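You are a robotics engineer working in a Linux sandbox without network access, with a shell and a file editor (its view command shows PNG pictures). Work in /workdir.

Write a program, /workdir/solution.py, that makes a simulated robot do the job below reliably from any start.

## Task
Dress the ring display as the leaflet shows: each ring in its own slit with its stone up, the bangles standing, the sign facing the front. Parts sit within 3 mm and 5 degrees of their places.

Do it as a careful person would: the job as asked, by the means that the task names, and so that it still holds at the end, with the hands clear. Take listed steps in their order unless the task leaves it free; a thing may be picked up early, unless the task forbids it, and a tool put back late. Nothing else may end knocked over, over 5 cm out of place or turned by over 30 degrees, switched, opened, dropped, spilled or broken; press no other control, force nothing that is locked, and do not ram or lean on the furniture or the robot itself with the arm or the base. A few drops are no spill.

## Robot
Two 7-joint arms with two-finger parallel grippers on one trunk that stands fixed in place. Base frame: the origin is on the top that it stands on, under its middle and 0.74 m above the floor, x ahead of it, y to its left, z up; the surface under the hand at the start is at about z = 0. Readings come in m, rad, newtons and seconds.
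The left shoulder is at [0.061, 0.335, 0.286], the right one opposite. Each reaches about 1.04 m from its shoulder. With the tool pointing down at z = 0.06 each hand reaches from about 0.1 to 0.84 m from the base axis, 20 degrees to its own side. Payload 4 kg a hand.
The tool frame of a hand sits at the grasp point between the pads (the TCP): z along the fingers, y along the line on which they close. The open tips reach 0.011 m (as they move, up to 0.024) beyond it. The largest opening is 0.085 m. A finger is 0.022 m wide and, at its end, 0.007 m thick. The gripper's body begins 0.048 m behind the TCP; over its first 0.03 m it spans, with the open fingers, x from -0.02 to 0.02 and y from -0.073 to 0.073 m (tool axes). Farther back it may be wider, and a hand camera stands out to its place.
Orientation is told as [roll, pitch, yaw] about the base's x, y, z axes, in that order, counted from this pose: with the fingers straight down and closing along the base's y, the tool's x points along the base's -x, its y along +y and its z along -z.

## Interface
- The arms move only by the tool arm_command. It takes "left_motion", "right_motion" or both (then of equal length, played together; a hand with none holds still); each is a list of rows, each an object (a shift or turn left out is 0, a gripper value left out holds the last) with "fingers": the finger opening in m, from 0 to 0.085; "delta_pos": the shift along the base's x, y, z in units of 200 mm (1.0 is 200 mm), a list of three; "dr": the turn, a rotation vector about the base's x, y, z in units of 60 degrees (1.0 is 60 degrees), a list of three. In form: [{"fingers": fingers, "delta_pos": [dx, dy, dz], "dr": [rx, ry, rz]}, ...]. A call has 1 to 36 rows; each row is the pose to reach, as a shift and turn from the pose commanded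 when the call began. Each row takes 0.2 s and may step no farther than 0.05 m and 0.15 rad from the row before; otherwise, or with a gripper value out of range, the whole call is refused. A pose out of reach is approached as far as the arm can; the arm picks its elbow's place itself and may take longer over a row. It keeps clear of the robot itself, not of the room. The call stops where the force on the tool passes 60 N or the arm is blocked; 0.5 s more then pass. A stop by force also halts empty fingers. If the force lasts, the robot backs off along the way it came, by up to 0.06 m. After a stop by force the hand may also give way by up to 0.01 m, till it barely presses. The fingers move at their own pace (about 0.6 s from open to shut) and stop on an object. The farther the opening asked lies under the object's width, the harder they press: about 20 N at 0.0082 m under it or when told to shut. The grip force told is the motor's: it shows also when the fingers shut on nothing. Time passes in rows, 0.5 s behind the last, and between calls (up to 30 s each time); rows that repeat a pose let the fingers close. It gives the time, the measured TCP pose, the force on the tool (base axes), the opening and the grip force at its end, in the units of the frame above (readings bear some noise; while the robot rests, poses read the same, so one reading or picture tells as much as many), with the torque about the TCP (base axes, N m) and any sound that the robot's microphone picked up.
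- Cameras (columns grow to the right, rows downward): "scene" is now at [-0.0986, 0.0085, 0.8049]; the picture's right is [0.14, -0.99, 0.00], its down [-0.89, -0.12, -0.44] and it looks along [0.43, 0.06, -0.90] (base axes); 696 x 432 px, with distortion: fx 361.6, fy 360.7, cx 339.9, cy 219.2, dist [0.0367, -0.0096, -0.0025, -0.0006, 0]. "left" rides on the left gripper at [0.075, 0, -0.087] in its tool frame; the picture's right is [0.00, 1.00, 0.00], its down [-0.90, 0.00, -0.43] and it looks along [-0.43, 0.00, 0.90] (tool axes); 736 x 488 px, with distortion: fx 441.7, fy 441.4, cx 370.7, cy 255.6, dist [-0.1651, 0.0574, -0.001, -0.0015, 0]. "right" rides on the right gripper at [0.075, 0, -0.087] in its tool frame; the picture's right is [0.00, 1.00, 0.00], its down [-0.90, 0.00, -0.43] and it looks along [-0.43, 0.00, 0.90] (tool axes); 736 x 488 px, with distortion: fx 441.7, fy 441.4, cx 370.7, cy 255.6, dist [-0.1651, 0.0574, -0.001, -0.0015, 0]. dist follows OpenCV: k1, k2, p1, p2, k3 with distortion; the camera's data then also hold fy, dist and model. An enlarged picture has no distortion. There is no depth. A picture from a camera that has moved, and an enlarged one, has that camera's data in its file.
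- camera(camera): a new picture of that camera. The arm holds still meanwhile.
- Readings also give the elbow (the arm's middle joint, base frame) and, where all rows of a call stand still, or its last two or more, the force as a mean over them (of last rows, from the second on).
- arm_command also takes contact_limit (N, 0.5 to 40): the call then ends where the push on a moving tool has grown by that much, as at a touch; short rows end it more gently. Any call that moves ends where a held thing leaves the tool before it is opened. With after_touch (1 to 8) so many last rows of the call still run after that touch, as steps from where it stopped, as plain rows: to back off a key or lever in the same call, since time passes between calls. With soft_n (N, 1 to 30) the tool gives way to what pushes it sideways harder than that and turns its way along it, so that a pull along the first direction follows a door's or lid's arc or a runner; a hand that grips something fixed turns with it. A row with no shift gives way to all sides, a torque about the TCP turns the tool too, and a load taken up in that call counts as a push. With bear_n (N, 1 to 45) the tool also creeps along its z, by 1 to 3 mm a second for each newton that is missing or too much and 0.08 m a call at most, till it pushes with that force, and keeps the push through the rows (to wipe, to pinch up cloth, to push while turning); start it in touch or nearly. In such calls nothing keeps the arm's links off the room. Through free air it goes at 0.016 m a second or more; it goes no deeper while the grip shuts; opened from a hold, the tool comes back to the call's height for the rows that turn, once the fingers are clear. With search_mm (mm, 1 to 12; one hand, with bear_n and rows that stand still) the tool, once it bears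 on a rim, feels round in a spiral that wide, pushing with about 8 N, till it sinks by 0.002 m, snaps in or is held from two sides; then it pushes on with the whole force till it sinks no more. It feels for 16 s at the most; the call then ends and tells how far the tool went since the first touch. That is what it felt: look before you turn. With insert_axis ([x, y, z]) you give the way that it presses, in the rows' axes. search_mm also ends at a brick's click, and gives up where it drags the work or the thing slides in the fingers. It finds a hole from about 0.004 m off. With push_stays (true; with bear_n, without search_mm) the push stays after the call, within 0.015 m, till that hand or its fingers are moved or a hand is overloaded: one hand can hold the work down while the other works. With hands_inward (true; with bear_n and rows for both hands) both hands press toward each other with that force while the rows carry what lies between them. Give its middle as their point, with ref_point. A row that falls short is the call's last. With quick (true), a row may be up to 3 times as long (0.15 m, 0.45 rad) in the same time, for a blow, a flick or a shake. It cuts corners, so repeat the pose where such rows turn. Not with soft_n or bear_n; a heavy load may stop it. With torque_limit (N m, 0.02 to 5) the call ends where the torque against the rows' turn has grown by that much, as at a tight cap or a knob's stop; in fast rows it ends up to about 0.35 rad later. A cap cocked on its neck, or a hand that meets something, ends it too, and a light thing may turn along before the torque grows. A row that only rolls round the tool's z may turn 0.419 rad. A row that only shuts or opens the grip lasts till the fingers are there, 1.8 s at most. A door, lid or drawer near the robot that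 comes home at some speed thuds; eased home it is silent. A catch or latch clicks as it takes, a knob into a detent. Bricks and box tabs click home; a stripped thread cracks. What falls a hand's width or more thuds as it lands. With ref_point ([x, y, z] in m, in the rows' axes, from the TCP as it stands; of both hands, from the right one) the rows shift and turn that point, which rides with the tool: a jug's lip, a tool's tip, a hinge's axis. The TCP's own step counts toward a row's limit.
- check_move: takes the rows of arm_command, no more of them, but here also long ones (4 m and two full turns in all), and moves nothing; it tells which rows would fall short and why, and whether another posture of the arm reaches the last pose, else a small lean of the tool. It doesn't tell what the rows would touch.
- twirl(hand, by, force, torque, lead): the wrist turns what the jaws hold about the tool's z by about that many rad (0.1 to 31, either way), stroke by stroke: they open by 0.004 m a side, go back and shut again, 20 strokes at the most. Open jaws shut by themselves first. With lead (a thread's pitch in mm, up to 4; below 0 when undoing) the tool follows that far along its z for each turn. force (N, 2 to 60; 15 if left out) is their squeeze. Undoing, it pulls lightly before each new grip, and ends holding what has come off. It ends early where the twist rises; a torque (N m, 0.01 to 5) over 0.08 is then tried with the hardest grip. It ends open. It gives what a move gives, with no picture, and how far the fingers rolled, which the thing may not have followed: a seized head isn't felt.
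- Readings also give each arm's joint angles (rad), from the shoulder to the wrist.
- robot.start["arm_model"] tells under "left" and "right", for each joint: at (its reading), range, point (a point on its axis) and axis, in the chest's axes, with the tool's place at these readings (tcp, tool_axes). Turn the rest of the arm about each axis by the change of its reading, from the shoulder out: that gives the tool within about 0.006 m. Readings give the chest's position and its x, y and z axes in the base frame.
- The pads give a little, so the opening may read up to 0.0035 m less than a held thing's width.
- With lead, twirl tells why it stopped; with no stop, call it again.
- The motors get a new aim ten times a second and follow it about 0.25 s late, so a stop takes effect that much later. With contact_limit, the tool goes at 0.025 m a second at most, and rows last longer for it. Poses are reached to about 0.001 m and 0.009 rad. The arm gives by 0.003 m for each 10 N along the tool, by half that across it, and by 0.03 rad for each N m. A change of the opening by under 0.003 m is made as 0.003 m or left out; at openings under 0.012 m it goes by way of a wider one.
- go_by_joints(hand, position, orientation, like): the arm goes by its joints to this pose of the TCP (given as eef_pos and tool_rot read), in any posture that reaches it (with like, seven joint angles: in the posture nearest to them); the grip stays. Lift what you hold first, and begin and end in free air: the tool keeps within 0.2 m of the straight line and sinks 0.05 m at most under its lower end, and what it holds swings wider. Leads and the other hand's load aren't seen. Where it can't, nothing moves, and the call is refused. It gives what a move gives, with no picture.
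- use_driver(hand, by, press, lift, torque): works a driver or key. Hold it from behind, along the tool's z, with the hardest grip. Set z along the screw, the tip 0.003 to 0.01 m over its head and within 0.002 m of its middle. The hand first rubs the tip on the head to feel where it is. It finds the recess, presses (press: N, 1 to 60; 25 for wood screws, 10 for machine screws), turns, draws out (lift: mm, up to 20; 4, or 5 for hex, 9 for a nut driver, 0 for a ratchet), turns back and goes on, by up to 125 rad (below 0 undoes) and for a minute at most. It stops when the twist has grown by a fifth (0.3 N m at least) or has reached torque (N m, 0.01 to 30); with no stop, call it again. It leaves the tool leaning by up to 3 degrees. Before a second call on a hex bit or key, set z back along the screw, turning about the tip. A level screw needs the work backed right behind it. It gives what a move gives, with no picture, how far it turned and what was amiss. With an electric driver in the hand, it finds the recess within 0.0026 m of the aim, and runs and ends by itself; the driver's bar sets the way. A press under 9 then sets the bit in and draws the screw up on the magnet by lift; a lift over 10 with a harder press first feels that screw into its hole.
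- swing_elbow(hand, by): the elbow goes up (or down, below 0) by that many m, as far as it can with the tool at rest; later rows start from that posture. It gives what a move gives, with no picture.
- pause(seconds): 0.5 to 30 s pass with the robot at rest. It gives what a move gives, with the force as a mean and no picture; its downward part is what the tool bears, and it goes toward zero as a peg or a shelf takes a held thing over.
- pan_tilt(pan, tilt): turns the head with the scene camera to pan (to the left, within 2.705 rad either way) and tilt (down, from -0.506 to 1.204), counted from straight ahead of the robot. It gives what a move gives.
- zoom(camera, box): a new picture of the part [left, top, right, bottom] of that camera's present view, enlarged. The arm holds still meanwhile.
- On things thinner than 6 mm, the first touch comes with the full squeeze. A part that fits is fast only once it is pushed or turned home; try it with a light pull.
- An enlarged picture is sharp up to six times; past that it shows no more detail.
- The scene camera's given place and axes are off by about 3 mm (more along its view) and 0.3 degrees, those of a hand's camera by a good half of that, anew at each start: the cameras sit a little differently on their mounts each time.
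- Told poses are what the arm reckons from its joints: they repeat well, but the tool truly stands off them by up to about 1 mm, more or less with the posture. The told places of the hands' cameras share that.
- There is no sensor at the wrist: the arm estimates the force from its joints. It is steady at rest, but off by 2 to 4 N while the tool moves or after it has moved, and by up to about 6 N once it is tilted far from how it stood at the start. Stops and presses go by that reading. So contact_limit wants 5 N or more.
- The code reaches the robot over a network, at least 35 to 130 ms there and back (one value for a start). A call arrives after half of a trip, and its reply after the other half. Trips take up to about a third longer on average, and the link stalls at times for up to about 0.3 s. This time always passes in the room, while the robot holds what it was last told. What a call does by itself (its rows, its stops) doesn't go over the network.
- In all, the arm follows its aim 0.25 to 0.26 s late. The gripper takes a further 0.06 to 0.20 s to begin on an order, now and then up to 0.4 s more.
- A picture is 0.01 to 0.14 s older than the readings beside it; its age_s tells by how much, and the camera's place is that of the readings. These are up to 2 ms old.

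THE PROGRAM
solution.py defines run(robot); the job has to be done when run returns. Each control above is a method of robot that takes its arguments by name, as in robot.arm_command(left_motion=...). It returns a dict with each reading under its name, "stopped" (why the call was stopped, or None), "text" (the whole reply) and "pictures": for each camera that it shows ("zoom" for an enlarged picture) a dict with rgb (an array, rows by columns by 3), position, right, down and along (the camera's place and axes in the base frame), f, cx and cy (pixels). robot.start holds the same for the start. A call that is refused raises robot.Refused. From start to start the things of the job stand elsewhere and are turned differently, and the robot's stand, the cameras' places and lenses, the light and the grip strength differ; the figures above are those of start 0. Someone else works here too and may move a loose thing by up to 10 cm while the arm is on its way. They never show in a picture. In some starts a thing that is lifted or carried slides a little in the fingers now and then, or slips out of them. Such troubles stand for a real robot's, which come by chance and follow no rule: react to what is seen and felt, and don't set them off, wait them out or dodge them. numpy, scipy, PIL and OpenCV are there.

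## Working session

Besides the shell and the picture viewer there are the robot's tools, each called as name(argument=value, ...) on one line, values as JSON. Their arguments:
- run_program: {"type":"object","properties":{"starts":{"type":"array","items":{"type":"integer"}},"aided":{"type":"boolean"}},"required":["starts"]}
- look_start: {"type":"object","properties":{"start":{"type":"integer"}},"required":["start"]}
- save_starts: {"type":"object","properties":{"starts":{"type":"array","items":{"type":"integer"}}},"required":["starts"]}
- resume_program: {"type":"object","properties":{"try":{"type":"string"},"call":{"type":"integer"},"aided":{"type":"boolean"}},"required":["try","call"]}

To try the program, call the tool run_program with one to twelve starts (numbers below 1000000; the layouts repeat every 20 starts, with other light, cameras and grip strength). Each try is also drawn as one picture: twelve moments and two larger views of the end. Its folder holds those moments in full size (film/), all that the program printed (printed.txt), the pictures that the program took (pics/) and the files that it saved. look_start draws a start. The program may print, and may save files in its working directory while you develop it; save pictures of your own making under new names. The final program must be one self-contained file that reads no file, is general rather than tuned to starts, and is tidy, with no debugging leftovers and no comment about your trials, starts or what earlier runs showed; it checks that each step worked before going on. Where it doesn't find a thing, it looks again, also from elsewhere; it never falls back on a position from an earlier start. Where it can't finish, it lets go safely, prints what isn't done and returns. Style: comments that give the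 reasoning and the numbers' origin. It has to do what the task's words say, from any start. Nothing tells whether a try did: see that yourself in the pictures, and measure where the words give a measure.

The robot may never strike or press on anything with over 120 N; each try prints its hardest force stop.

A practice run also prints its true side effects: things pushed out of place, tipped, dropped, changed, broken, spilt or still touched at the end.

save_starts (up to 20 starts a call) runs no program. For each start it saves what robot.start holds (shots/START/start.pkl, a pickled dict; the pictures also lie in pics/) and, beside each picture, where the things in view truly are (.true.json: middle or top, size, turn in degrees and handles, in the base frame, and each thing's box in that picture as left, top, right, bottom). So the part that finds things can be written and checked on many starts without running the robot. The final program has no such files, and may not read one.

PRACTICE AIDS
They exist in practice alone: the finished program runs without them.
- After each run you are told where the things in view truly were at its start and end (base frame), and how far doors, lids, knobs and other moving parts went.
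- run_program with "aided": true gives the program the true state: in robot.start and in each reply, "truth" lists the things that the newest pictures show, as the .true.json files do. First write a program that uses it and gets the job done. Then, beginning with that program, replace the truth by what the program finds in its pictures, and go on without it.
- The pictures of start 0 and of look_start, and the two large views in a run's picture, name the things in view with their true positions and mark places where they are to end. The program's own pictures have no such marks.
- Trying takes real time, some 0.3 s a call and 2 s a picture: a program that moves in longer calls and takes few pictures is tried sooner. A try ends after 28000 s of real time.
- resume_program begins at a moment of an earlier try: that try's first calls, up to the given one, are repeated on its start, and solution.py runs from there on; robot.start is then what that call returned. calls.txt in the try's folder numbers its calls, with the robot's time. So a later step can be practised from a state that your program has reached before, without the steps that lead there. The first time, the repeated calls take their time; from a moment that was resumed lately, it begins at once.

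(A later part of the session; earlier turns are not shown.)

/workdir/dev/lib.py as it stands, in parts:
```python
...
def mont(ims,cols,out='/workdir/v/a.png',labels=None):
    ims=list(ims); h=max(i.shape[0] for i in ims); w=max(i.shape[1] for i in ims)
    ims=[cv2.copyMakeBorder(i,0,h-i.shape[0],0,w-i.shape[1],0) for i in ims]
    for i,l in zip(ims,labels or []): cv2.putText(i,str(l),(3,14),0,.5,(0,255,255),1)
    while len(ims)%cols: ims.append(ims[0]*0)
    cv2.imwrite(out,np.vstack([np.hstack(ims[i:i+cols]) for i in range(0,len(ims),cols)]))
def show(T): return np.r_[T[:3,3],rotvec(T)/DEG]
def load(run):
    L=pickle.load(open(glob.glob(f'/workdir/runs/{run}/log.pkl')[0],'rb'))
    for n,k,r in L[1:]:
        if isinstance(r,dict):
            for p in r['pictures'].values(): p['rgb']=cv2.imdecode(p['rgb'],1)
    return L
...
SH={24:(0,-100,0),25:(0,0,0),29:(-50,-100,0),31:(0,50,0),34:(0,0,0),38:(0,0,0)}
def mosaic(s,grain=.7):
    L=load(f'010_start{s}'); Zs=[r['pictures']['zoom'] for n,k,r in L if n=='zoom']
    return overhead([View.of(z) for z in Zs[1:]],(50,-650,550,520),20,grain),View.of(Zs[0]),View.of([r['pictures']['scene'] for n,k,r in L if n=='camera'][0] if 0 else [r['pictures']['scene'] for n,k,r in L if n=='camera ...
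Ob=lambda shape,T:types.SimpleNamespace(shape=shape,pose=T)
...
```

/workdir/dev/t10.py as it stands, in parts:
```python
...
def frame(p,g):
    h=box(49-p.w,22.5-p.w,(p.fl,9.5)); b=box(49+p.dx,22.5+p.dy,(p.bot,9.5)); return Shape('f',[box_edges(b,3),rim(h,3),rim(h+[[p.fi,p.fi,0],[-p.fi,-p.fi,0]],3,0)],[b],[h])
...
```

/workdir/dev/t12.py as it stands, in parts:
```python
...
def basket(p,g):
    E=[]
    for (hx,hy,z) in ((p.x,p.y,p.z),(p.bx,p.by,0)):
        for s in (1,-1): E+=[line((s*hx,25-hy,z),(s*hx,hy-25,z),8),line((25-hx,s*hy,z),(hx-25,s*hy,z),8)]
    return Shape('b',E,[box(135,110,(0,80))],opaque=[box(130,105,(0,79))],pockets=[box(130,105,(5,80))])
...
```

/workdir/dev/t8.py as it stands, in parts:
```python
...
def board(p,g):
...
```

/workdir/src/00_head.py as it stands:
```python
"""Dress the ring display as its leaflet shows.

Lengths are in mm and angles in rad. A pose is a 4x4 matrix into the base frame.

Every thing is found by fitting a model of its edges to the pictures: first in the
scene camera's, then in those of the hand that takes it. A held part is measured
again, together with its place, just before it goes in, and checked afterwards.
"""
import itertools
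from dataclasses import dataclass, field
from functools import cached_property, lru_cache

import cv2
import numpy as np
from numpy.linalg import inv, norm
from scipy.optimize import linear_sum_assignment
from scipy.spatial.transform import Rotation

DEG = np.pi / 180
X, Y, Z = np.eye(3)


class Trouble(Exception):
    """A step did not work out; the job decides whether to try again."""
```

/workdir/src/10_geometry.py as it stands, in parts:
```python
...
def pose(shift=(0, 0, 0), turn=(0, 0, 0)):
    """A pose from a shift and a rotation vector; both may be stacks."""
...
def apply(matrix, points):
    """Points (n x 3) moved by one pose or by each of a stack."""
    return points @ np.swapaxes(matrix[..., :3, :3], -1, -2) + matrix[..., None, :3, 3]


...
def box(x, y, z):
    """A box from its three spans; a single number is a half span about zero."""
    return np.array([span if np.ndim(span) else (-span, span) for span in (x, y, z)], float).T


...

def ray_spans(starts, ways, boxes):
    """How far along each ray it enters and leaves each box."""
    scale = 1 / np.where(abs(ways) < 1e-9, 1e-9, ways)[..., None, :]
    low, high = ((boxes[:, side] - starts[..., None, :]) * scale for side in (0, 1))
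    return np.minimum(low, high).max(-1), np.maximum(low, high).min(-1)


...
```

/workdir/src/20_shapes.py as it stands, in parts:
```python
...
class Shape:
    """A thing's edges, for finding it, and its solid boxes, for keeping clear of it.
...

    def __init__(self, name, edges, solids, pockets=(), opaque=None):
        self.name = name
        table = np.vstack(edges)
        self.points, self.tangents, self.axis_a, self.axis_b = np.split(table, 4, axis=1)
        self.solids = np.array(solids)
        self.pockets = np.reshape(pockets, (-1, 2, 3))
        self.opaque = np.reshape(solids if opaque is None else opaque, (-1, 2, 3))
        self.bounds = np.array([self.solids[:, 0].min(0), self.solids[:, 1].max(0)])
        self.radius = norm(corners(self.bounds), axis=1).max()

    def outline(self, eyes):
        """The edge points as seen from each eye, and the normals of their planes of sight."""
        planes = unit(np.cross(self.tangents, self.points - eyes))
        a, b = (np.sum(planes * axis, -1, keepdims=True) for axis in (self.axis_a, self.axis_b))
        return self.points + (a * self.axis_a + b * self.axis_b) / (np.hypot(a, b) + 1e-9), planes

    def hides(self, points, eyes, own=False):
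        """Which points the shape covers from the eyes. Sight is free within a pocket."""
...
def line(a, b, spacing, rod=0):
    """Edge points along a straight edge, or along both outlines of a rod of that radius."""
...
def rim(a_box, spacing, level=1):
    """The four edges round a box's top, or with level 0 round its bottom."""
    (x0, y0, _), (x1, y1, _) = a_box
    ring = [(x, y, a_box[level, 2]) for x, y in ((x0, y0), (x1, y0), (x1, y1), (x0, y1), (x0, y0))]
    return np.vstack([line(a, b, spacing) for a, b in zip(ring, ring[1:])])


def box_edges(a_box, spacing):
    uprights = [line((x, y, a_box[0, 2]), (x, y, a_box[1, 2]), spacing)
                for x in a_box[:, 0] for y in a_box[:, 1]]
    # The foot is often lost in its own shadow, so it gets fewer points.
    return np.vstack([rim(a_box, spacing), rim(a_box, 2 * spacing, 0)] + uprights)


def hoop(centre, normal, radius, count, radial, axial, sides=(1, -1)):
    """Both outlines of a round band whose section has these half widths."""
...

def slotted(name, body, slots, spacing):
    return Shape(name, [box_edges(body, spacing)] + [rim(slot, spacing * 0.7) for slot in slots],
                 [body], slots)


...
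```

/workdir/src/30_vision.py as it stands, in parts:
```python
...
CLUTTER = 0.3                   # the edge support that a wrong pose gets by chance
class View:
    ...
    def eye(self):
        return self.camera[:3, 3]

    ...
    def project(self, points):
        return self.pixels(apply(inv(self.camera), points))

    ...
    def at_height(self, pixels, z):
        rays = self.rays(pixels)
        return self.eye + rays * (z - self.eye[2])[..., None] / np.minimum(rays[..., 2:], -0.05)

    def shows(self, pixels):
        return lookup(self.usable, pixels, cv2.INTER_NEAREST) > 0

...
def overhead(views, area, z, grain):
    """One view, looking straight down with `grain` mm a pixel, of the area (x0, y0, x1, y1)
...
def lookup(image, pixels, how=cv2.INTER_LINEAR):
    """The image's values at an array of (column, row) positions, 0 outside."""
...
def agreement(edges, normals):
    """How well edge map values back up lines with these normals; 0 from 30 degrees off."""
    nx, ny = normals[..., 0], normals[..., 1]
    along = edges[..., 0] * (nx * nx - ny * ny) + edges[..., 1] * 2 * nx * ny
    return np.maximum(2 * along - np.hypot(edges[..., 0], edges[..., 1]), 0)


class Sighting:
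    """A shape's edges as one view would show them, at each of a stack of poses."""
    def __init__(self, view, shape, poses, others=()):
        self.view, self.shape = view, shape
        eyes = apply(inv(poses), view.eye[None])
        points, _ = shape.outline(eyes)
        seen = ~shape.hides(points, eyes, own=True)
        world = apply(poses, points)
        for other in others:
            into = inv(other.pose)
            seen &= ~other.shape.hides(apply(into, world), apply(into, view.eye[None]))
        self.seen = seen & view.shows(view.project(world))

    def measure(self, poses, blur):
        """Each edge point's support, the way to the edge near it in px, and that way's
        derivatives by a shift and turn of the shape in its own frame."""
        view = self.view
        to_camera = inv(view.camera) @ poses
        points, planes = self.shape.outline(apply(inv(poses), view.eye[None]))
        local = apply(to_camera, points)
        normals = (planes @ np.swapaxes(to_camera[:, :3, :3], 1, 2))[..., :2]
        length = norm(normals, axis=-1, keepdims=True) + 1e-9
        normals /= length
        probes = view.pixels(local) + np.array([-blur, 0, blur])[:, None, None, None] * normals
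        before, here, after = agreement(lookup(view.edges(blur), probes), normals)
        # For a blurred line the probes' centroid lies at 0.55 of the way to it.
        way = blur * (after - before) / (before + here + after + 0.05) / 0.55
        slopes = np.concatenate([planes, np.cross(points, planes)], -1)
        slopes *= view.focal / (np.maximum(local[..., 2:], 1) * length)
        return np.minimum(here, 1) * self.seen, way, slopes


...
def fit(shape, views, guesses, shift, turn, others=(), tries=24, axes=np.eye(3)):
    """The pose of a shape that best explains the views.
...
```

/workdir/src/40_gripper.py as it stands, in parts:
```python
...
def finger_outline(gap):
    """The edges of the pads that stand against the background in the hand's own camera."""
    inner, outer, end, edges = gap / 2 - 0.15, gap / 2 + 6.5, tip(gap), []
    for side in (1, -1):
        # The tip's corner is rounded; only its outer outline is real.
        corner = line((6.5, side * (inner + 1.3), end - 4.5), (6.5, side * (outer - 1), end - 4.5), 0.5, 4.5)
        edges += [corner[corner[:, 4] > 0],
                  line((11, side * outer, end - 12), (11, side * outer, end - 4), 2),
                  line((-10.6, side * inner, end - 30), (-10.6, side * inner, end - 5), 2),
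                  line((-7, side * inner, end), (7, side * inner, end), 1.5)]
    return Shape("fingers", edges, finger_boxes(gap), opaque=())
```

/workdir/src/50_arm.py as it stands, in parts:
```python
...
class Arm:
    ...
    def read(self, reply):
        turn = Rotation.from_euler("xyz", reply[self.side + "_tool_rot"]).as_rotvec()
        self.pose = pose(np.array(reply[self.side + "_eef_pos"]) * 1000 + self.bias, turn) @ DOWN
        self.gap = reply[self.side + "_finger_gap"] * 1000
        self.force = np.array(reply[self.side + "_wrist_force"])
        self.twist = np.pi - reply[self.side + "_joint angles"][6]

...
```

View /workdir/v/a.png

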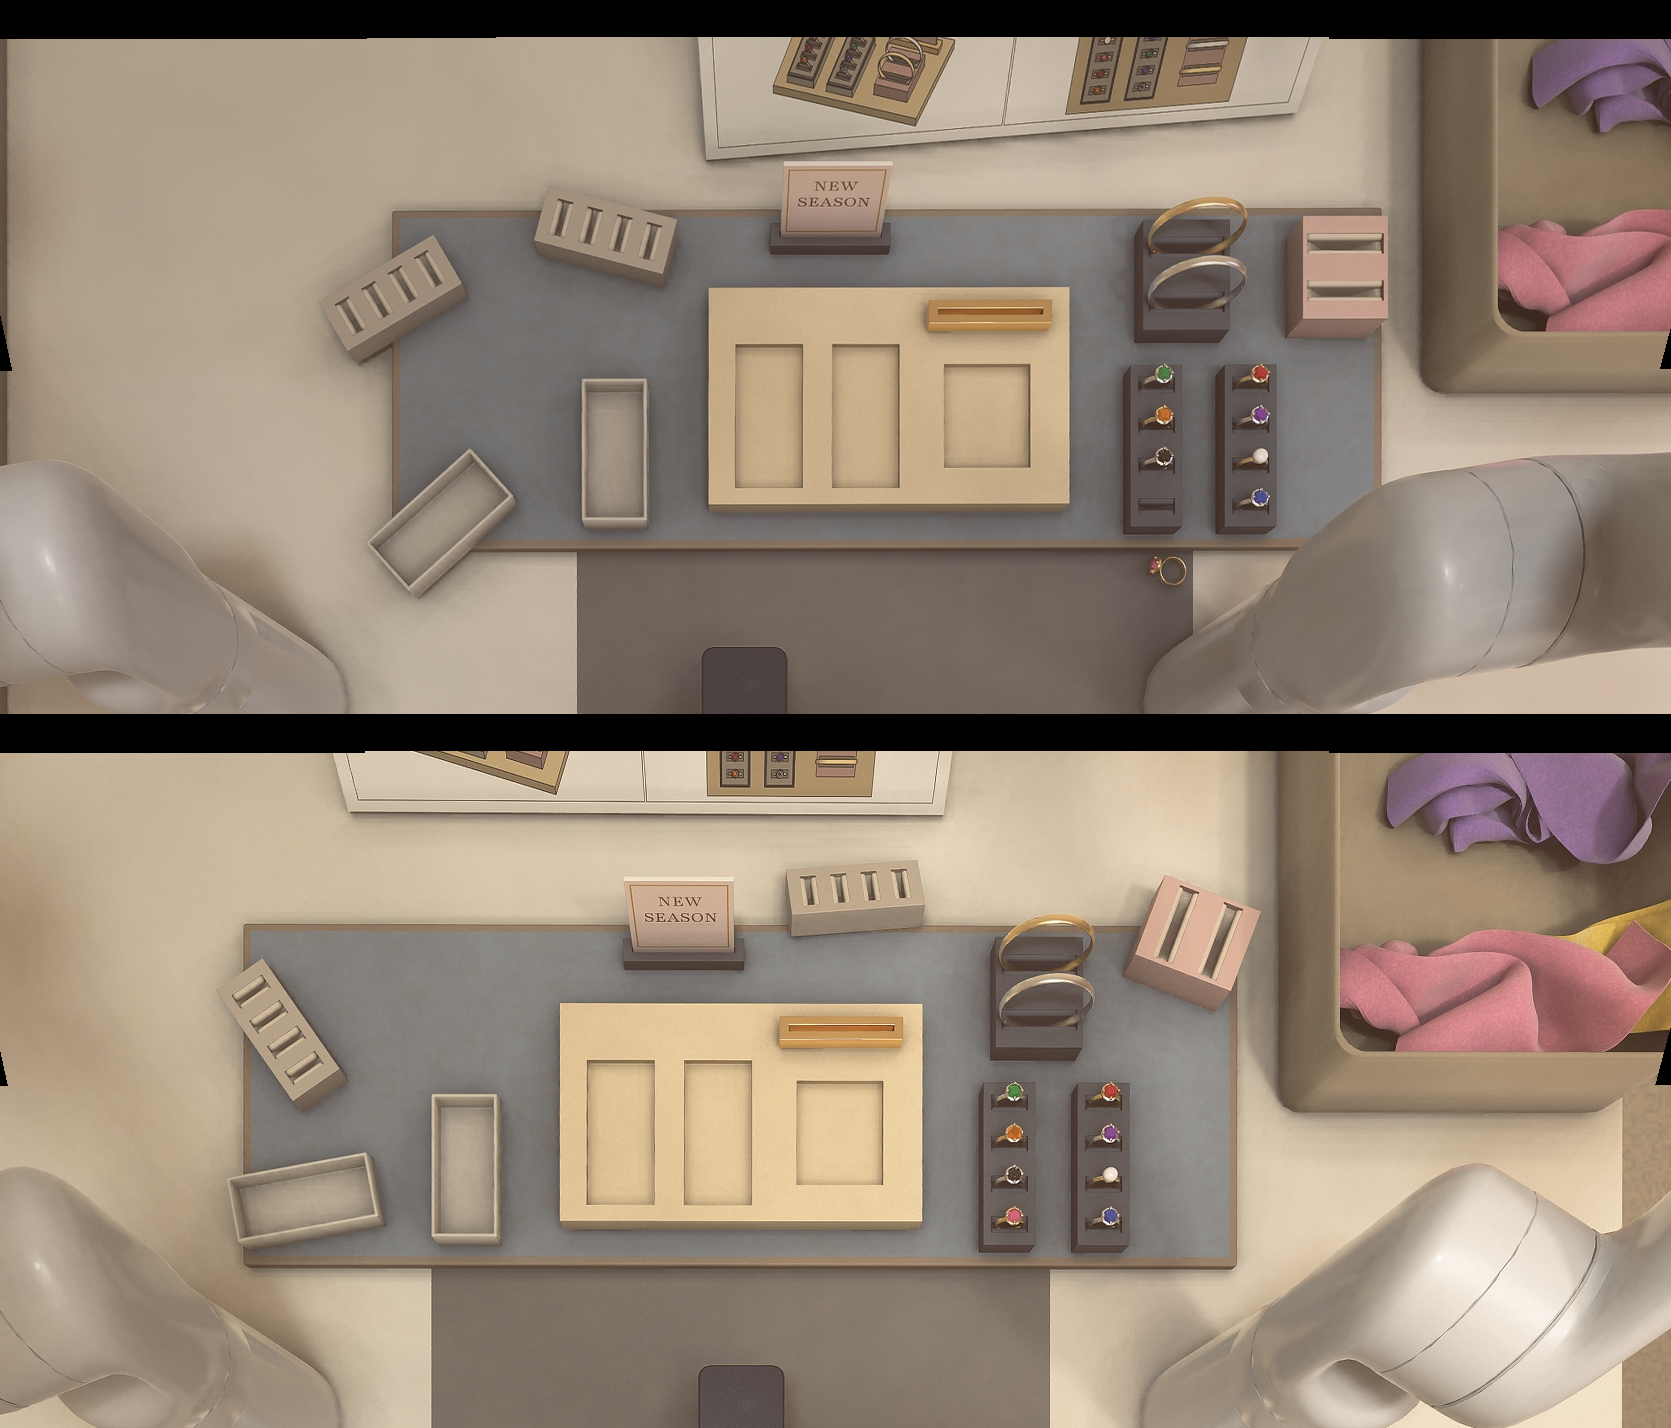

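```bash
cd /workdir && python - <<'E'
s=open('src/20_shapes.py').read()
s=s[:s.index('def slotted(')]
s=s.replace('''        self.solids = np.array(solids)
        self.pockets = np.reshape(pockets, (-1, 2, 3))
        self.opaque = np.reshape(solids if opaque is None else opaque, (-1, 2, 3))
''','''        self.pockets = np.reshape(pockets, (-1, 2, 3))
        self.opaque = np.reshape(solids if opaque is None else opaque, (-1, 2, 3))
        for pocket in self.pockets:
            if np.ptp(pocket, axis=0)[:2].min() > 22:       # wide enough for a finger
                solids = [slab for solid in solids for slab in carved(solid, pocket)]
        self.solids = np.array(solids)
''')
s=s.replace('''    def __init__(self, name, edges, solids, pockets=(), opaque=None):
        self.name = name
        table = np.vstack(edges)
        self.points, self.tangents, self.axis_a, self.axis_b = np.split(table, 4, axis=1)
''','''    def __init__(self, edges, solids, pockets=(), opaque=None):
        self.edges = np.vstack(edges)
        self.points, self.tangents, self.axis_a, self.axis_b = np.split(self.edges, 4, axis=1)
''')
s+='''def slotted(body, slots, spacing):
    return Shape([box_edges(body, spacing)] + [rim(slot, spacing * 0.7) for slot in slots], [body], slots)


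def joined(*shapes):
    return Shape([shape.edges for shape in shapes], np.vstack([shape.opaque for shape in shapes]),
                 np.vstack([shape.pockets for shape in shapes]))


def row_of(xs, x, y, z):
    return np.array([box(x, y, z) + (centre, 0, 0) for centre in xs])


# All sizes were measured in close pictures of the things. As a part sits on the deck,
# its x points to the back and its z up.
SLITS = (-31.5, -10.5, 10.5, 31.5)
BANGLE_SLOTS = (-16, 16)
FRAME_HOLLOW = box(46.8, 20.3, (-5.5, 9.1))
FRAME = Shape([box_edges(box(48.9, 22.35, (-9.5, 9.1)), 6), rim(FRAME_HOLLOW, 6), rim(FRAME_HOLLOW, 8, 0)],
              [box(48.9, 22.35, (-9.5, 9.1))], [FRAME_HOLLOW])
PAD = slotted(box(46, 19.5, 9), row_of(SLITS, 5.25, 12.6, (-2, 9)), 6)
BLOCK = slotted(box(35, 29, 13), row_of(BANGLE_SLOTS, 6.6, 26.1, (-2, 13)), 6)
CARD = box(1.5, 35, 37.5)
SIGN = Shape([box_edges(CARD, 4), line((-1.5, -31.4, 33.9), (-1.5, 31.4, 33.9), 4)]     # the printed border
             + [line((-1.5, y, -25), (-1.5, y, 33.9), 4) for y in (-31.4, 31.4)], [CARD])
BANGLE = Shape([hoop(0, X, 29.7, 70, 1, 3)], [box(3, 31, 13), box(3, 24, 24), box(3, 13, 31)], opaque=())
BAND = hoop(0, X, 9.5, 32, 0.8, 1.55)
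BAND_BOXES = [box(1.6, 10.3, 5), box(1.6, 8, 8), box(1.6, 5, 10.3)]
RING = Shape([BAND, hoop(13.25 * Z, Z, 4.65, 20, 1, 1.05, (1,)), hoop(14.55 * Z, Z, 4.65, 16, 0, 0, (1,))],
             BAND_BOXES + [box(5.7, 5.7, (11, 16.6))],
             opaque=[box(4.6, 1.9, (11, 14)), box(1.9, 4.6, (11, 14)), box(3.6, 3.6, (11, 14))])
PEARL_RING = Shape([BAND] + [hoop(13.9 * Z, normal, 0, 16, 4.8, 4.8, (1,)) for normal in (X, Z)],
                   BAND_BOXES + [box(4.8, 4.8, (9.1, 18.7))], opaque=[box(2.5, 2.5, (11.4, 16.4))])

# The deck and the holders stand fixed on a felt board. The origin is the middle of the deck's top.
DECK_TOP, FELT = 24.1, -15.6
FRAME_RECESSES = [box(50, 23.5, (-5, 0)) + (-14, y, 0) for y in (83, 16)]
BLOCK_RECESS = box(36, 30, (-5, 0)) + (-14, -68, 0)
RECESSES = FRAME_RECESSES + [BLOCK_RECESS]
SOCKET = np.array([52, -68, 0])
DECK = joined(Shape([box_edges(box(75, 125, (FELT, 0)), 12)]
                    + [rim(recess, 8, level) for recess in RECESSES for level in (0, 1)],
                    [box(75, 125, (FELT, 0))], RECESSES),
              slotted(box(8, 42, (0, 11)) + SOCKET, [box(2.05, 35.85, (1, 11)) + SOCKET], 9))
BOARD = box((-100, 140), 350, (-DECK_TOP, FELT))
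RING_HOLDERS, HOLDER_SLITS = np.array([(-35, -185, 0), (-35, -250, 0)]), (-42, -14, 14, 42)
BANGLE_HOLDER, HOLDER_SLOTS = np.array([82, -205, 0]), (-19, 19)
SIGN_HOLDER = np.array([115, 40, 0])
STAND = joined(DECK,
               Shape([rim(BOARD - Z, 20), rim(box((-94, 134), 344, (FELT, FELT)), 20)], [BOARD]),
               *[slotted(box(56, 18, (FELT, 0)) + holder, row_of(HOLDER_SLITS, 5.5, 12.7, (-11, 0)) + holder, 14)
                 for holder in RING_HOLDERS],
               slotted(box(38, 30, (FELT, 2)) + BANGLE_HOLDER,
                       row_of(HOLDER_SLOTS, 5.75, 26.1, (-12, 2)) + BANGLE_HOLDER, 14),
               slotted(box(8, 42, (FELT, -5.5)) + SIGN_HOLDER, [box(2.05, 35.85, (-15, -5.5)) + SIGN_HOLDER], 14))

# Two more things to keep clear of: the leaflet, known by the grid of its panels, and a basket.
LEAFLET = Shape([line((0, -202, z), (0, 202, z), 12) for z in (7.6, 95, 183, 271)]
                + [line((0, y, 0), (0, y, 271), 12) for y in (-210, -202, 0, 202, 210)]
                + [line((0, -210, 0), (0, 210, 0), 12)], [box((0, 60), 212, (0, 303))], opaque=())
BASKET = Shape([line((-110, side * y, z), (110, side * y, z), 10) for side in (1, -1) for y, z in ((117, 84), (113, 0))]
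               + [line((side * x, -90, z), (side * x, 90, z), 10) for side in (1, -1) for x, z in ((142, 84), (137, 0))],
               [box(146, 121, (0, 95))], opaque=[box(132, 108, (0, 80))])


'''
open('src/20_shapes.py','w').write(s)
g=open('src/10_geometry.py').read()
g=g.replace('''def ray_spans(''','''def carved(solid, hollow):
    """The slabs that are left of a box round a hollow."""
    if (np.minimum(solid[1], hollow[1]) <= np.maximum(solid[0], hollow[0])).any():
        return [solid]
    slabs, core = [], solid.copy()
    for axis, side in itertools.product((2, 1, 0), (0, 1)):
        slab = core.copy()
        slab[1 - side, axis] = hollow[side, axis]
        if slab[1, axis] > slab[0, axis]:
            slabs.append(slab)
            core[side, axis] = hollow[side, axis]
    return slabs


def ray_spans(''')
open('src/10_geometry.py','w').write(g)
g=open('src/40_gripper.py').read().replace('Shape("fingers", edges','Shape(edges'); open('src/40_gripper.py','w').write(g)
v=open('src/30_vision.py').read()
v=v.replace('''    def measure(self, poses, blur):
        """Each edge point's support, the way to the edge near it in px, and that way's
        derivatives by a shift and turn of the shape in its own frame."""
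        view = self.view
        to_camera = inv(view.camera) @ poses
        points, planes = self.shape.outline(apply(inv(poses), view.eye[None]))
        local = apply(to_camera, points)
        normals = (planes @ np.swapaxes(to_camera[:, :3, :3], 1, 2))[..., :2]
        length = norm(normals, axis=-1, keepdims=True) + 1e-9
        normals /= length
        probes = view.pixels(local) + np.array([-blur, 0, blur])[:, None, None, None] * normals
        before, here, after = agreement(lookup(view.edges(blur), probes), normals)
        # For a blurred line the probes' centroid lies at 0.55 of the way to it.
        way = blur * (after - before) / (before + here + after + 0.05) / 0.55
        slopes = np.concatenate([planes, np.cross(points, planes)], -1)
        slopes *= view.focal / (np.maximum(local[..., 2:], 1) * length)
        return np.minimum(here, 1) * self.seen, way, slopes
''','''    def drawn(self, poses):
        """Each edge point's pixel, its normal in the picture, and how many px it moves along
        that normal with a shift and turn of the shape in its own frame."""
        view = self.view
        to_camera = inv(view.camera) @ poses
        points, planes = self.shape.outline(apply(inv(poses), view.eye[None]))
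        local = apply(to_camera, points)
        normals = (planes @ np.swapaxes(to_camera[:, :3, :3], 1, 2))[..., :2]
        length = norm(normals, axis=-1, keepdims=True) + 1e-9
        slopes = np.concatenate([planes, np.cross(points, planes)], -1)
        slopes *= view.focal / (np.maximum(local[..., 2:], 1) * length)
        return view.pixels(local), normals / length, slopes

    def measure(self, poses, blur):
        """Each edge point's support, the way to the edge near it in px, and its slopes."""
        pixels, normals, slopes = self.drawn(poses)
        probes = pixels + np.array([-blur, 0, blur])[:, None, None, None] * normals
        before, here, after = agreement(lookup(self.view.edges(blur), probes), normals)
        # For a blurred line the probes' centroid lies at 0.55 of the way to it.
        way = blur * (after - before) / (before + here + after + 0.05) / 0.55
        return np.minimum(here, 1) * self.seen, way, slopes
''')
v+='''def sweep(shape, view, stances, blur):
    """Poses of a shape that an overhead view hints at, the likeliest first.

    The shape's edges slide over the view in each stance (a turn and a height). They are
    drawn anew for each tile of the view, since a thing's sides show more toward the rim.
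    """
    stride, (height, width) = max(int(0.8 * blur), 2), view.usable.shape
    size, margin = 180 // stride, int(2.5 * shape.radius * view.focal / view.eye[2] / stride) + 180 // stride
    edges = np.pad(view.edges(blur)[::stride, ::stride], ((margin, margin), (margin, margin), (0, 0)))
    # One map for each of twelve edge directions, and an empty one for hidden points.
    maps = [np.minimum(agreement(edges, np.float32([np.cos(angle), np.sin(angle)])), 1) - np.float32(CLUTTER)
            for angle in np.arange(12) * np.pi / 12]
    windows = sliding_window_view(np.array(maps + [0 * maps[0]]), (size, size), (1, 2))
    hints = []
    for corner in itertools.product(range(0, width // stride, size), range(0, height // stride, size)):
        middle = (np.array(corner) + size // 2) * stride
        poses = stances.copy()
        poses[:, :3, 3] = view.at_height(middle, stances[:, 2, 3])
        sighting = Sighting(view, shape, poses)
        pixels, normals, _ = sighting.drawn(poses)
        directions = np.round(np.arctan2(normals[..., 1], normals[..., 0]) * 12 / np.pi).astype(int) % 12
        directions[sighting.behind] = 12
        places = np.clip(np.round(pixels / stride).astype(int) + margin - size // 2, 0,
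                         np.array(windows.shape[2:0:-1]) - 1)
        scores = np.array([windows[way, at[:, 1], at[:, 0]].mean(0) for way, at in zip(directions, places)])
        best = scores.max(0)
        for row, column in np.argwhere((best == cv2.dilate(best, np.ones((9, 9)))) & (best > 0)):
            hint = stances[scores[:, row, column].argmax()].copy()
            hint[:3, 3] = view.at_height((np.array(corner) + (column, row)) * stride, hint[2, 3])
            hints.append((best[row, column], hint))
    return np.reshape([hint for _, hint in sorted(hints, key=lambda scored: -scored[0])], (-1, 4, 4))


'''
v=v.replace('''        seen = ~shape.hides(points, eyes, own=True)
        world = apply(poses, points)
        for other in others:
            into = inv(other.pose)
            seen &= ~other.shape.hides(apply(into, world), apply(into, view.eye[None]))
        self.seen = seen & view.shows(view.project(world))
''','''        self.behind = shape.hides(points, eyes, own=True)
        world = apply(poses, points)
        for other in others:
            into = inv(other.pose)
            self.behind |= other.shape.hides(apply(into, world), apply(into, view.eye[None]))
        self.seen = ~self.behind & view.shows(view.project(world))
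''')
open('src/30_vision.py','w').write(v)
h=open('src/00_head.py').read().replace('from numpy.linalg','from numpy.lib.stride_tricks import sliding_window_view\nfrom numpy.linalg'); open('src/00_head.py','w').write(h)
E
cat > dev/t13.py <<'E'
from lib import *
def yaws(n,span=2*np.pi,z=0,tilt=0): return pose((0,0,z),Z*np.linspace(0,span,n,False)[:,None])@pose(turn=Y*tilt*DEG)
for s in SH:
    m,z,sc=mosaic(s); t=time.time()
    H=sweep(DECK,m,pose((0,0,24),Z*np.arange(-30,31,5)[:,None]*DEG),8); t1=time.time()-t
    F=fit(STAND,[m],H[:1],4,DEG,tries=8); print(s,'deck',show(H[0]),show(F.pose),'%.2f %.2f'%(F.quality,F.coverage),'t %.1f %.1f'%(t1,time.time()-t))
    st=Ob(STAND,F.pose)
    for name,sh,S,b in (('frame',FRAME,yaws(24,np.pi,17),5),('pad',PAD,yaws(24,np.pi,17),5),('block',BLOCK,yaws(24,np.pi,21),5),('ring',RING,yaws(24,z=10,tilt=80),1.8)):
        t=time.time(); H=sweep(sh,m,S,b); t1=time.time()-t; R=[]
        for i,h in enumerate(H[:8]):
            f=fit(sh,[m],h,3,(8*DEG,8*DEG,5*DEG),[st]); R.append('%d(%.0f,%.0f) q%.2f s%.2f'%(i,*f.pose[:2,3],f.quality,f.score))
        print('  ',name,len(H),'t %.1f %.1f'%(t1,time.time()-t),' '.join(R))
E
cd dev && python t13.py
```

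```text
24 deck [ 270.87 -101.08   24.      0.      0.      0.  ] [ 269.36 -100.8    28.39   -0.25   -0.08    0.02] 0.70 0.81 t 0.5 0.7
   frame 256 t 0.3 0.5 0(184,211) q0.77 s0.36 1(232,90) q0.78 s0.34 2(254,-86) q0.49 s0.09 3(255,-19) q0.48 s0.10 4(229,-349) q0.51 s0.08 5(386,95) q0.40 s0.06 6(225,-284) q0.47 s0.07 7(344,246) q0.43 s0.08
   pad 133 t 0.2 0.5 0(340,244) q0.70 s0.33 1(385,96) q0.60 s0.24 2(220,-285) q0.46 s0.07 3(220,-351) q0.51 s0.08 4(246,-286) q0.55 s0.08 5(233,89) q0.37 s0.04 6(182,210) q0.39 s0.06 7(499,-81) q0.42 s0.08
   block 150 t 0.2 0.4 0(354,-413) q0.59 s0.23 1(352,-304) q0.42 s0.08 2(323,-304) q0.31 s-0.00 3(398,-58) q0.39 s0.07 4(209,-296) q0.32 s0.01 5(305,-169) q0.35 s0.01 6(253,-168) q0.37 s0.04 7(484,-100) q0.28 s-0.03
   ring 129 t 0.3 0.5 0(154,-304) q0.60 s0.25 1(509,-73) q0.48 s0.16 2(512,-104) q0.44 s0.12 3(515,-44) q0.43 s0.12 4(503,-253) q0.38 s0.06 5(505,-284) q0.38 s0.06 6(350,-301) q0.00 s-0.00 7(387,-638) q0.37 s0.06
25 deck [266.69   3.38  24.     0.     0.     0.  ] [267.4    1.35  26.6   -0.06   0.09   0.04] 0.69 0.81 t 0.5 0.7
   frame 271 t 0.3 0.5 0(229,191) q0.64 s0.24 1(252,85) q0.49 s0.11 2(253,16) q0.50 s0.11 3(252,17) q0.49 s0.11 4(416,347) q0.66 s0.27 5(350,192) q0.46 s0.09 6(264,273) q0.50 s0.12 7(226,-245) q0.46 s0.06
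   pad 137 t 0.2 0.5 0(263,272) q0.71 s0.34 1(263,272) q0.72 s0.34 2(349,192) q0.59 s0.23 3(415,346) q0.31 s-0.00 4(214,-248) q0.43 s0.08 5(231,192) q0.31 s0.01 6(214,-183) q0.42 s0.04 7(297,191) q0.32 s0.01
   block 130 t 0.2 0.5 0(370,-323) q0.73 s0.34 1(345,-202) q0.39 s0.05 2(482,-101) q0.39 s0.07 3(471,-154) q0.43 s0.10 4(205,-195) q0.30 s-0.01 5(393,47) q0.36 s0.03 6(487,-90) q0.49 s0.11 7(485,-117) q0.46 s0.10
   ring 139 t 0.3 0.5 0(193,-321) q0.51 s0.05 1(489,-91) q0.42 s0.09 2(250,290) q0.65 s0.10 3(265,273) q0.61 s0.09 4(496,-88) q0.37 s0.05 5(487,-117) q0.36 s0.03 6(495,-120) q0.34 s0.04 7(482,-489) q0.42 s0.09
29 deck [220.73 -96.9   24.     0.     0.     0.  ] [219.92 -95.59  26.93   0.06  -0.08   0.13] 0.67 0.81 t 0.5 0.7
   frame 286 t 0.3 0.6 0(137,205) q0.73 s0.33 1(244,82) q0.80 s0.33 2(204,-80) q0.55 s0.14 3(206,-11) q0.46 s0.09 4(449,-195) q0.53 s0.20 5(462,-30) q0.46 s0.13 6(179,-277) q0.50 s0.09 7(240,276) q0.45 s0.10
   pad 157 t 0.2 0.5 0(240,279) q0.59 s0.26 1(332,109) q0.60 s0.24 2(237,274) q0.50 s0.16 3(195,-345) q0.44 s0.08 4(160,-280) q0.40 s0.06 5(174,-280) q0.43 s0.07 6(191,-281) q0.48 s0.08 7(244,82) q0.35 s0.03
   block 160 t 0.2 0.5 0(349,-391) q0.63 s0.27 1(294,-301) q0.41 s0.05 2(303,-299) q0.40 s0.07 3(432,-86) q0.42 s0.10 4(458,-145) q0.42 s0.10 5(432,-73) q0.39 s0.07 6(436,-141) q0.45 s0.11 7(472,120) q0.39 s0.06
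   ring 141 t 0.3 0.5 0(477,111) q0.43 s0.12 1(443,-72) q0.36 s0.05 2(250,282) q0.40 s0.09 3(475,79) q0.45 s0.12 4(434,-106) q0.41 s0.07 5(471,-74) q0.35 s0.04 6(469,-104) q0.44 s0.10 7(260,300) q0.36 s0.05
31 deck [266.69  53.52  24.     0.     0.     0.  ] [266.92  54.4   22.05  -0.02  -0.02  -0.12] 0.67 0.80 t 0.5 0.7
   frame 262 t 0.3 0.6 0(175,245) q0.83 s0.46 1(175,246) q0.84 s0.46 2(248,138) q0.54 s0.14 3(428,372) q0.63 s0.25 4(250,71) q0.45 s0.10 5(429,372) q0.63 s0.25 6(223,-191) q0.44 s0.06 7(220,-126) q0.47 s0.07
   pad 127 t 0.2 0.6 0(413,231) q0.50 s0.18 1(222,-196) q0.40 s0.06 2(425,370) q0.32 s0.01 3(268,417) q0.53 s0.20 4(210,-131) q0.38 s0.05 5(174,245) q0.39 s0.07 6(426,371) q0.31 s0.00 7(176,247) q0.40 s0.08
   block 111 t 0.2 0.5 0(340,-149) q0.36 s0.05 1(419,-234) q0.58 s0.23 2(419,-234) q0.58 s0.23 3(203,-139) q0.27 s-0.03 4(293,-12) q0.35 s0.01 5(482,-18) q0.36 s0.04 6(390,94) q0.36 s0.05 7(482,-71) q0.42 s0.09
   ring 118 t 0.4 0.6 0(489,-33) q0.35 s0.04 1(501,-34) q0.36 s0.04 2(500,-2) q0.38 s0.06 3(514,142) q0.37 s0.06 4(493,1) q0.35 s0.03 5(475,-432) q0.39 s0.07 6(514,183) q0.41 s0.08 7(261,-201) q0.81 s0.13
34 deck [270.87  -0.8   24.     0.     0.     0.  ] [267.99  -0.26  27.24   0.05   0.14  -0.18] 0.70 0.81 t 0.5 0.8
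   frame 289 t 0.3 0.6 0(243,263) q0.84 s0.38 1(163,182) q0.76 s0.36 2(253,84) q0.51 s0.11 3(254,14) q0.47 s0.09 4(364,219) q0.41 s0.06 5(253,17) q0.46 s0.09 6(224,-182) q0.46 s0.06 7(225,-247) q0.48 s0.07
   pad 152 t 0.2 0.6 0(360,219) q0.59 s0.23 1(424,326) q0.53 s0.20 2(217,-184) q0.53 s0.10 3(422,325) q0.53 s0.20 4(232,-185) q0.52 s0.10 5(224,-249) q0.49 s0.10 6(242,264) q0.35 s0.03 7(476,-133) q0.43 s0.10
   block 138 t 0.2 0.5 0(394,-340) q0.57 s0.22 1(347,-204) q0.39 s0.06 2(480,-112) q0.43 s0.11 3(480,-97) q0.36 s0.05 4(302,-69) q0.40 s0.05 5(204,-196) q0.31 s-0.00 6(414,38) q0.36 s0.04 7(474,48) q0.34 s0.03
   ring 136 t 0.4 0.6 0(520,-98) q0.44 s0.11 1(519,-133) q0.37 s0.05 2(511,46) q0.38 s0.07 3(158,147) q0.35 s0.04 4(275,290) q0.78 s0.13 5(513,85) q0.41 s0.09 6(482,-94) q0.39 s0.07 7(489,-98) q0.37 s0.05
38 deck [270.87   3.38  24.     0.     0.     0.  ] [265.68   1.48  32.25   0.17  -0.14  -0.03] 0.72 0.81 t 0.5 0.8
   frame 284 t 0.3 0.6 0(231,193) q0.82 s0.31 1(208,305) q0.80 s0.30 2(254,86) q0.54 s0.10 3(327,323) q0.44 s0.08 4(254,15) q0.46 s0.04 5(226,-181) q0.49 s0.06 6(223,-247) q0.52 s0.09 7(254,21) q0.49 s0.04
   pad 142 t 0.2 0.5 0(324,322) q0.64 s0.27 1(421,-77) q0.71 s0.33 2(218,-184) q0.58 s0.12 3(217,-249) q0.57 s0.09 4(422,-78) q0.70 s0.31 5(209,306) q0.38 s0.05 6(233,196) q0.36 s0.04 7(419,-36) q0.39 s0.06
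   block 132 t 0.2 0.5 0(386,-311) q0.73 s0.35 1(347,-203) q0.39 s0.05 2(321,-204) q0.30 s-0.00 3(199,282) q0.33 s0.02 4(396,37) q0.37 s0.04 5(299,-67) q0.36 s0.03 6(204,-196) q0.31 s-0.00 7(193,319) q0.31 s-0.00
   ring 148 t 0.3 0.5 0(516,-29) q0.42 s0.08 1(516,10) q0.40 s0.08 2(428,-60) q0.31 s-0.00 3(392,-232) q0.85 s0.04 4(430,-78) q0.35 s0.05 5(482,-490) q0.41 s0.08 6(312,321) q0.00 s-0.00 7(470,-507) q0.39 s0.06
```

```bash
cd /workdir/dev && python - <<'E'
from lib import *
ims=[]
for s in (24,25,34):
    m,z,sc=mosaic(s); t=[x for x in json.load(open(f'/workdir/shots/{s%20}/pics/000_scene.true.json'))['things'] if 'cocktail' in x['name'] and x['tilt']>10]; print(t)
    u=m.project(np.array([t[0]['centre']])*1000)[0].astype(int)
    ims.append(cv2.resize(m.rgb[u[1]-60:u[1]+60,u[0]-60:u[0]+60,::-1],None,fx=4,fy=4,interpolation=cv2.INTER_CUBIC))
mont(ims,3)
E
```

```text
[{'name': 'pink cocktail ring', 'centre': [0.154, -0.301, 0.004], 'size': [0.021, 0.012, 0.027], 'yaw': 165.0, 'tilt': 80, 'foot_top_z': [-0.004, 0.012], 'box': [436, 247, 447, 255]}]
[{'name': 'blue cocktail ring', 'centre': [0.19, -0.319, 0.013], 'size': [0.021, 0.012, 0.027], 'yaw': -131.0, 'tilt': 80, 'foot_top_z': [0.005, 0.021], 'box': [480, 249, 489, 258]}]
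[{'name': 'green cocktail ring', 'centre': [0.301, -0.2, 0.021], 'size': [0.021, 0.012, 0.027], 'yaw': -76.0, 'tilt': 32, 'foot_top_z': [0.005, 0.038], 'box': [372, 169, 379, 179]}]
```

View /workdir/v/a.png

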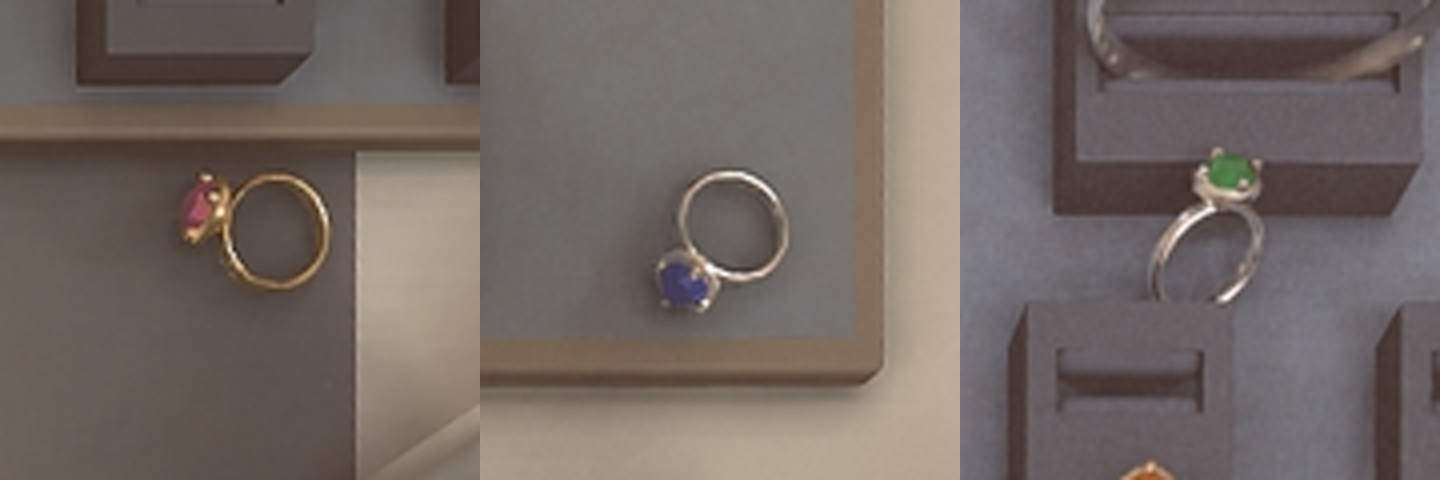

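```bash
cd /workdir/dev && cat > t14.py <<'E'
from lib import *
N=[['pink','black','orange','green'],['blue','pearl','purple','red']]
C={}
for s in SH:
    m,z,sc=mosaic(s)
    H=sweep(DECK,m,pose((0,0,24),Z*np.arange(-30,31,5)[:,None]*DEG),8)
    F=fit(STAND,[m],H[:1],4,DEG,tries=8).pose; st=Ob(STAND,F)
    g=np.stack(np.meshgrid(np.arange(-70,71,5),np.arange(-120,121,5),0),-1).reshape(-1,3)
    white=np.median(lookup(m.rgb,m.project(apply(F,g))),0); R=[]
    for h,names in zip(RING_HOLDERS,N):
        for x,n in zip(HOLDER_SLITS,names):
            f=fit(PEARL_RING if n=='pearl' else RING,[m],F@pose(h+(x,0,1.3)),.8,3*DEG,[st],tries=6)
            P=np.stack(np.meshgrid([-2,-1,0,1,2],[-2,-1,0,1,2],15.),-1).reshape(-1,3)
            c=np.median(lookup(m.rgb,m.project(apply(f.pose,P))),0); C.setdefault(n,[]).append(c/white); R.append('%s q%.2f s%.2f'%(n,f.quality,f.score))
    for x,n in zip(HOLDER_SLOTS,('silver','gold')):
        f=fit(BANGLE,[m],F@pose(BANGLE_HOLDER+(x,0,20.3)),.8,3*DEG,[st],tries=6); a=np.linspace(-1.2,1.2,25); P=np.c_[0*a,30.5*np.sin(a),30.5*np.cos(a)]
        c=np.median(lookup(m.rgb,m.project(apply(f.pose,P))),0); C.setdefault(n,[]).append(c/white); R.append('%s q%.2f s%.2f'%(n,f.quality,f.score))
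    f=fit(SIGN,[m],F@pose(SIGN_HOLDER+(1,0,22.6)),1,3*DEG,[st],tries=6); R.append('sign q%.2f s%.2f'%(f.quality,f.score))
    print(s,white,' '.join(R))
    t=time.time()
    G=F@pose([(x,y,-DECK_TOP+5) for x in (170,200,230) for y in range(-120,121,30) for w in (-6,0,6)],[Z*w*DEG for x in range(3) for y in range(9) for w in (-6,0,6)])@pose(turn=Y*30*DEG)
    for V in ([sc],[z]):
        f=fit(LEAFLET,V,G,(20,20,2),(.01,.02,.07)); print('   leaflet',show(inv(F)@f.pose),'%.2f %.2f'%(f.quality,f.coverage),time.time()-t)
    Hs=sweep(BASKET,overhead([sc],(100,-800,700,800),20,2.),pose((0,0,0),Z*np.arange(-10,11,5)[:,None]*DEG),3)
    f=fit(BASKET,[sc],Hs[:3],(8,8,1),(.005,.005,.05)); print('   basket',show(inv(F)@Hs[0]),show(inv(F)@f.pose),'%.2f %.2f'%(f.quality,f.coverage),time.time()-t)
for n in C: print(n,*[c for c in C[n]])
E
python t14.py
```

```text
24 [199. 173. 137.] pink q0.31 s-0.02 black q0.44 s0.08 orange q0.43 s0.07 green q0.37 s0.04 blue q0.52 s0.12 pearl q0.44 s0.12 purple q0.37 s0.04 red q0.40 s0.05 silver q0.73 s0.38 gold q0.70 s0.35 sign q0.66 s0.26
   leaflet [192.   -78.37 -17.26  -1.03  29.61   3.89] 0.36 1.00 0.14374470710754395
   leaflet [195.54 -82.18 -22.05  -1.26  29.11   4.15] 0.75 0.96 0.33234095573425293
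   basket [ 32.76  10.65 -28.39   0.25   0.08  -0.02] [ 155.42 -497.22  -29.69   -0.2     0.01    0.16] 0.68 0.75 0.4577336311340332
25 [182. 155. 119.] pink q0.28 s-0.02 black q0.38 s0.04 orange q0.35 s0.01 green q0.39 s0.03 blue q0.25 s-0.05 pearl q0.41 s0.10 purple q0.35 s0.01 red q0.38 s0.03 silver q0.74 s0.39 gold q0.71 s0.35 sign q0.74 s0.33
   leaflet [202.98 -21.81 -19.18   1.19  29.39  -3.89] 0.45 1.00 0.14335894584655762
   leaflet [203.67 -23.22 -21.85   1.    29.    -3.7 ] 0.75 1.00 0.33879637718200684
   basket [ 141.08 -497.84  -26.93    0.06   -0.09   -0.04] [ 153.22 -494.99  -25.8    -0.27    0.09    0.06] 0.70 0.75 0.45659732818603516
29 [214. 193. 158.] pink q0.41 s0.05 black q0.54 s0.14 orange q0.40 s0.06 green q0.42 s0.07 blue q0.44 s0.08 pearl q0.48 s0.16 purple q0.51 s0.11 red q0.39 s0.05 silver q0.70 s0.35 gold q0.70 s0.35 sign q0.76 s0.34
   leaflet [198.66  89.67 -20.18   1.22  29.44  -4.3 ] 0.46 1.00 0.1426537036895752
   leaflet [199.94  89.11 -21.74   1.22  29.09  -4.38] 0.76 1.00 0.3292815685272217
   basket [ 37.09   9.32 -26.99  -0.06   0.08  -0.13] [ 154.56 -495.88  -26.47   -0.42    0.01    0.26] 0.68 0.75 0.4365808963775635
31 [210. 189. 155.] pink q0.27 s-0.03 black q0.39 s0.05 orange q0.39 s0.04 green q0.35 s0.03 blue q0.40 s0.06 pearl q0.47 s0.14 purple q0.40 s0.05 red q0.40 s0.04 silver q0.69 s0.34 gold q0.65 s0.30 sign q0.71 s0.30
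   leaflet [203.28   6.93 -19.57  -0.39  29.01   1.47] 0.30 1.00 0.17135095596313477
   leaflet [204.9    6.25 -21.5   -0.37  28.68   1.59] 0.50 1.00 0.36698460578918457
   basket [ 138.79 -493.09  -22.25    0.02    0.02    0.12] [ 149.09 -492.76  -21.51   -0.07    0.26   -0.1 ] 0.64 0.75 0.4802742004394531
34 [215. 188. 160.] pink q0.31 s-0.02 black q0.42 s0.06 orange q0.38 s0.04 green q0.27 s-0.07 blue q0.40 s0.05 pearl q0.46 s0.14 purple q0.35 s0.02 red q0.39 s0.04 silver q0.68 s0.33 gold q0.65 s0.30 sign q0.70 s0.30
   leaflet [193.32 -30.8  -19.36   0.41  29.02  -0.68] 0.33 1.00 0.14301490783691406
   leaflet [193.94 -31.67 -21.84   0.24  28.92  -0.86] 0.71 1.00 0.33223843574523926
   basket [ 142.5  -499.82  -26.44   -0.05   -0.14    0.18] [ 151.96 -495.16  -25.52   -0.36   -0.05   -0.04] 0.65 0.75 0.44365930557250977
38 [227. 199. 153.] pink q0.34 s0.01 black q0.42 s0.07 orange q0.42 s0.06 green q0.40 s0.06 blue q0.42 s0.07 pearl q0.46 s0.14 purple q0.38 s0.03 red q0.40 s0.05 silver q0.70 s0.35 gold q0.69 s0.33 sign q0.76 s0.34
   leaflet [219.17  66.9  -19.82  -0.05  30.11   0.31] 0.46 1.00 0.14975404739379883
   leaflet [222.71  67.43 -22.06   0.12  29.1   -0.01] 0.75 1.00 0.3544349670410156
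   basket [ 147.39 -502.02  -31.1    -0.17    0.14    0.03] [ 155.64 -497.36  -29.69   -0.38   -0.01   -0.04] 0.68 0.75 0.4726407527923584
pink [0.47 0.5  0.62] [0.97 0.57 0.85] [0.86 0.5  0.72] [0.95 0.54 0.81] [0.91 0.53 0.76] [0.89 0.51 0.75]
black [0.37 0.33 0.34] [0.43 0.39 0.42] [0.38 0.34 0.36] [0.36 0.32 0.35] [0.38 0.32 0.33] [0.37 0.33 0.35]
orange [0.97 0.62 0.33] [0.99 0.65 0.4 ] [0.93 0.59 0.35] [0.94 0.59 0.32] [0.93 0.59 0.33] [0.78 0.49 0.24]
green [0.39 0.73 0.5 ] [0.43 0.75 0.54] [0.4  0.73 0.51] [0.37 0.69 0.48] [0.48 0.51 0.62] [0.37 0.69 0.48]
blue [0.38 0.45 1.01] [0.51 0.54 0.66] [0.37 0.41 0.84] [0.38 0.44 0.99] [0.39 0.44 0.97] [0.37 0.43 0.95]
pearl [1.12 1.23 1.47] [1.18 1.27 1.54] [1.09 1.17 1.39] [1.09 1.2  1.46] [1.11 1.19 1.39] [1.07 1.15 1.4 ]
purple [0.64 0.4  1.01] [0.68 0.45 1.06] [0.63 0.39 0.99] [0.61 0.39 0.96] [0.64 0.4  0.99] [0.61 0.38 0.93]
red [0.86 0.36 0.39] [0.87 0.39 0.45] [0.88 0.36 0.41] [0.79 0.33 0.37] [0.82 0.35 0.36] [0.82 0.34 0.39]
silver [0.83 0.82 0.86] [0.85 0.86 0.93] [0.86 0.83 0.89] [0.8  0.79 0.83] [0.82 0.81 0.86] [0.8  0.78 0.82]
gold [0.88 0.8  0.68] [0.91 0.83 0.71] [0.9  0.8  0.67] [0.85 0.76 0.63] [0.87 0.78 0.64] [0.83 0.75 0.63]
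```

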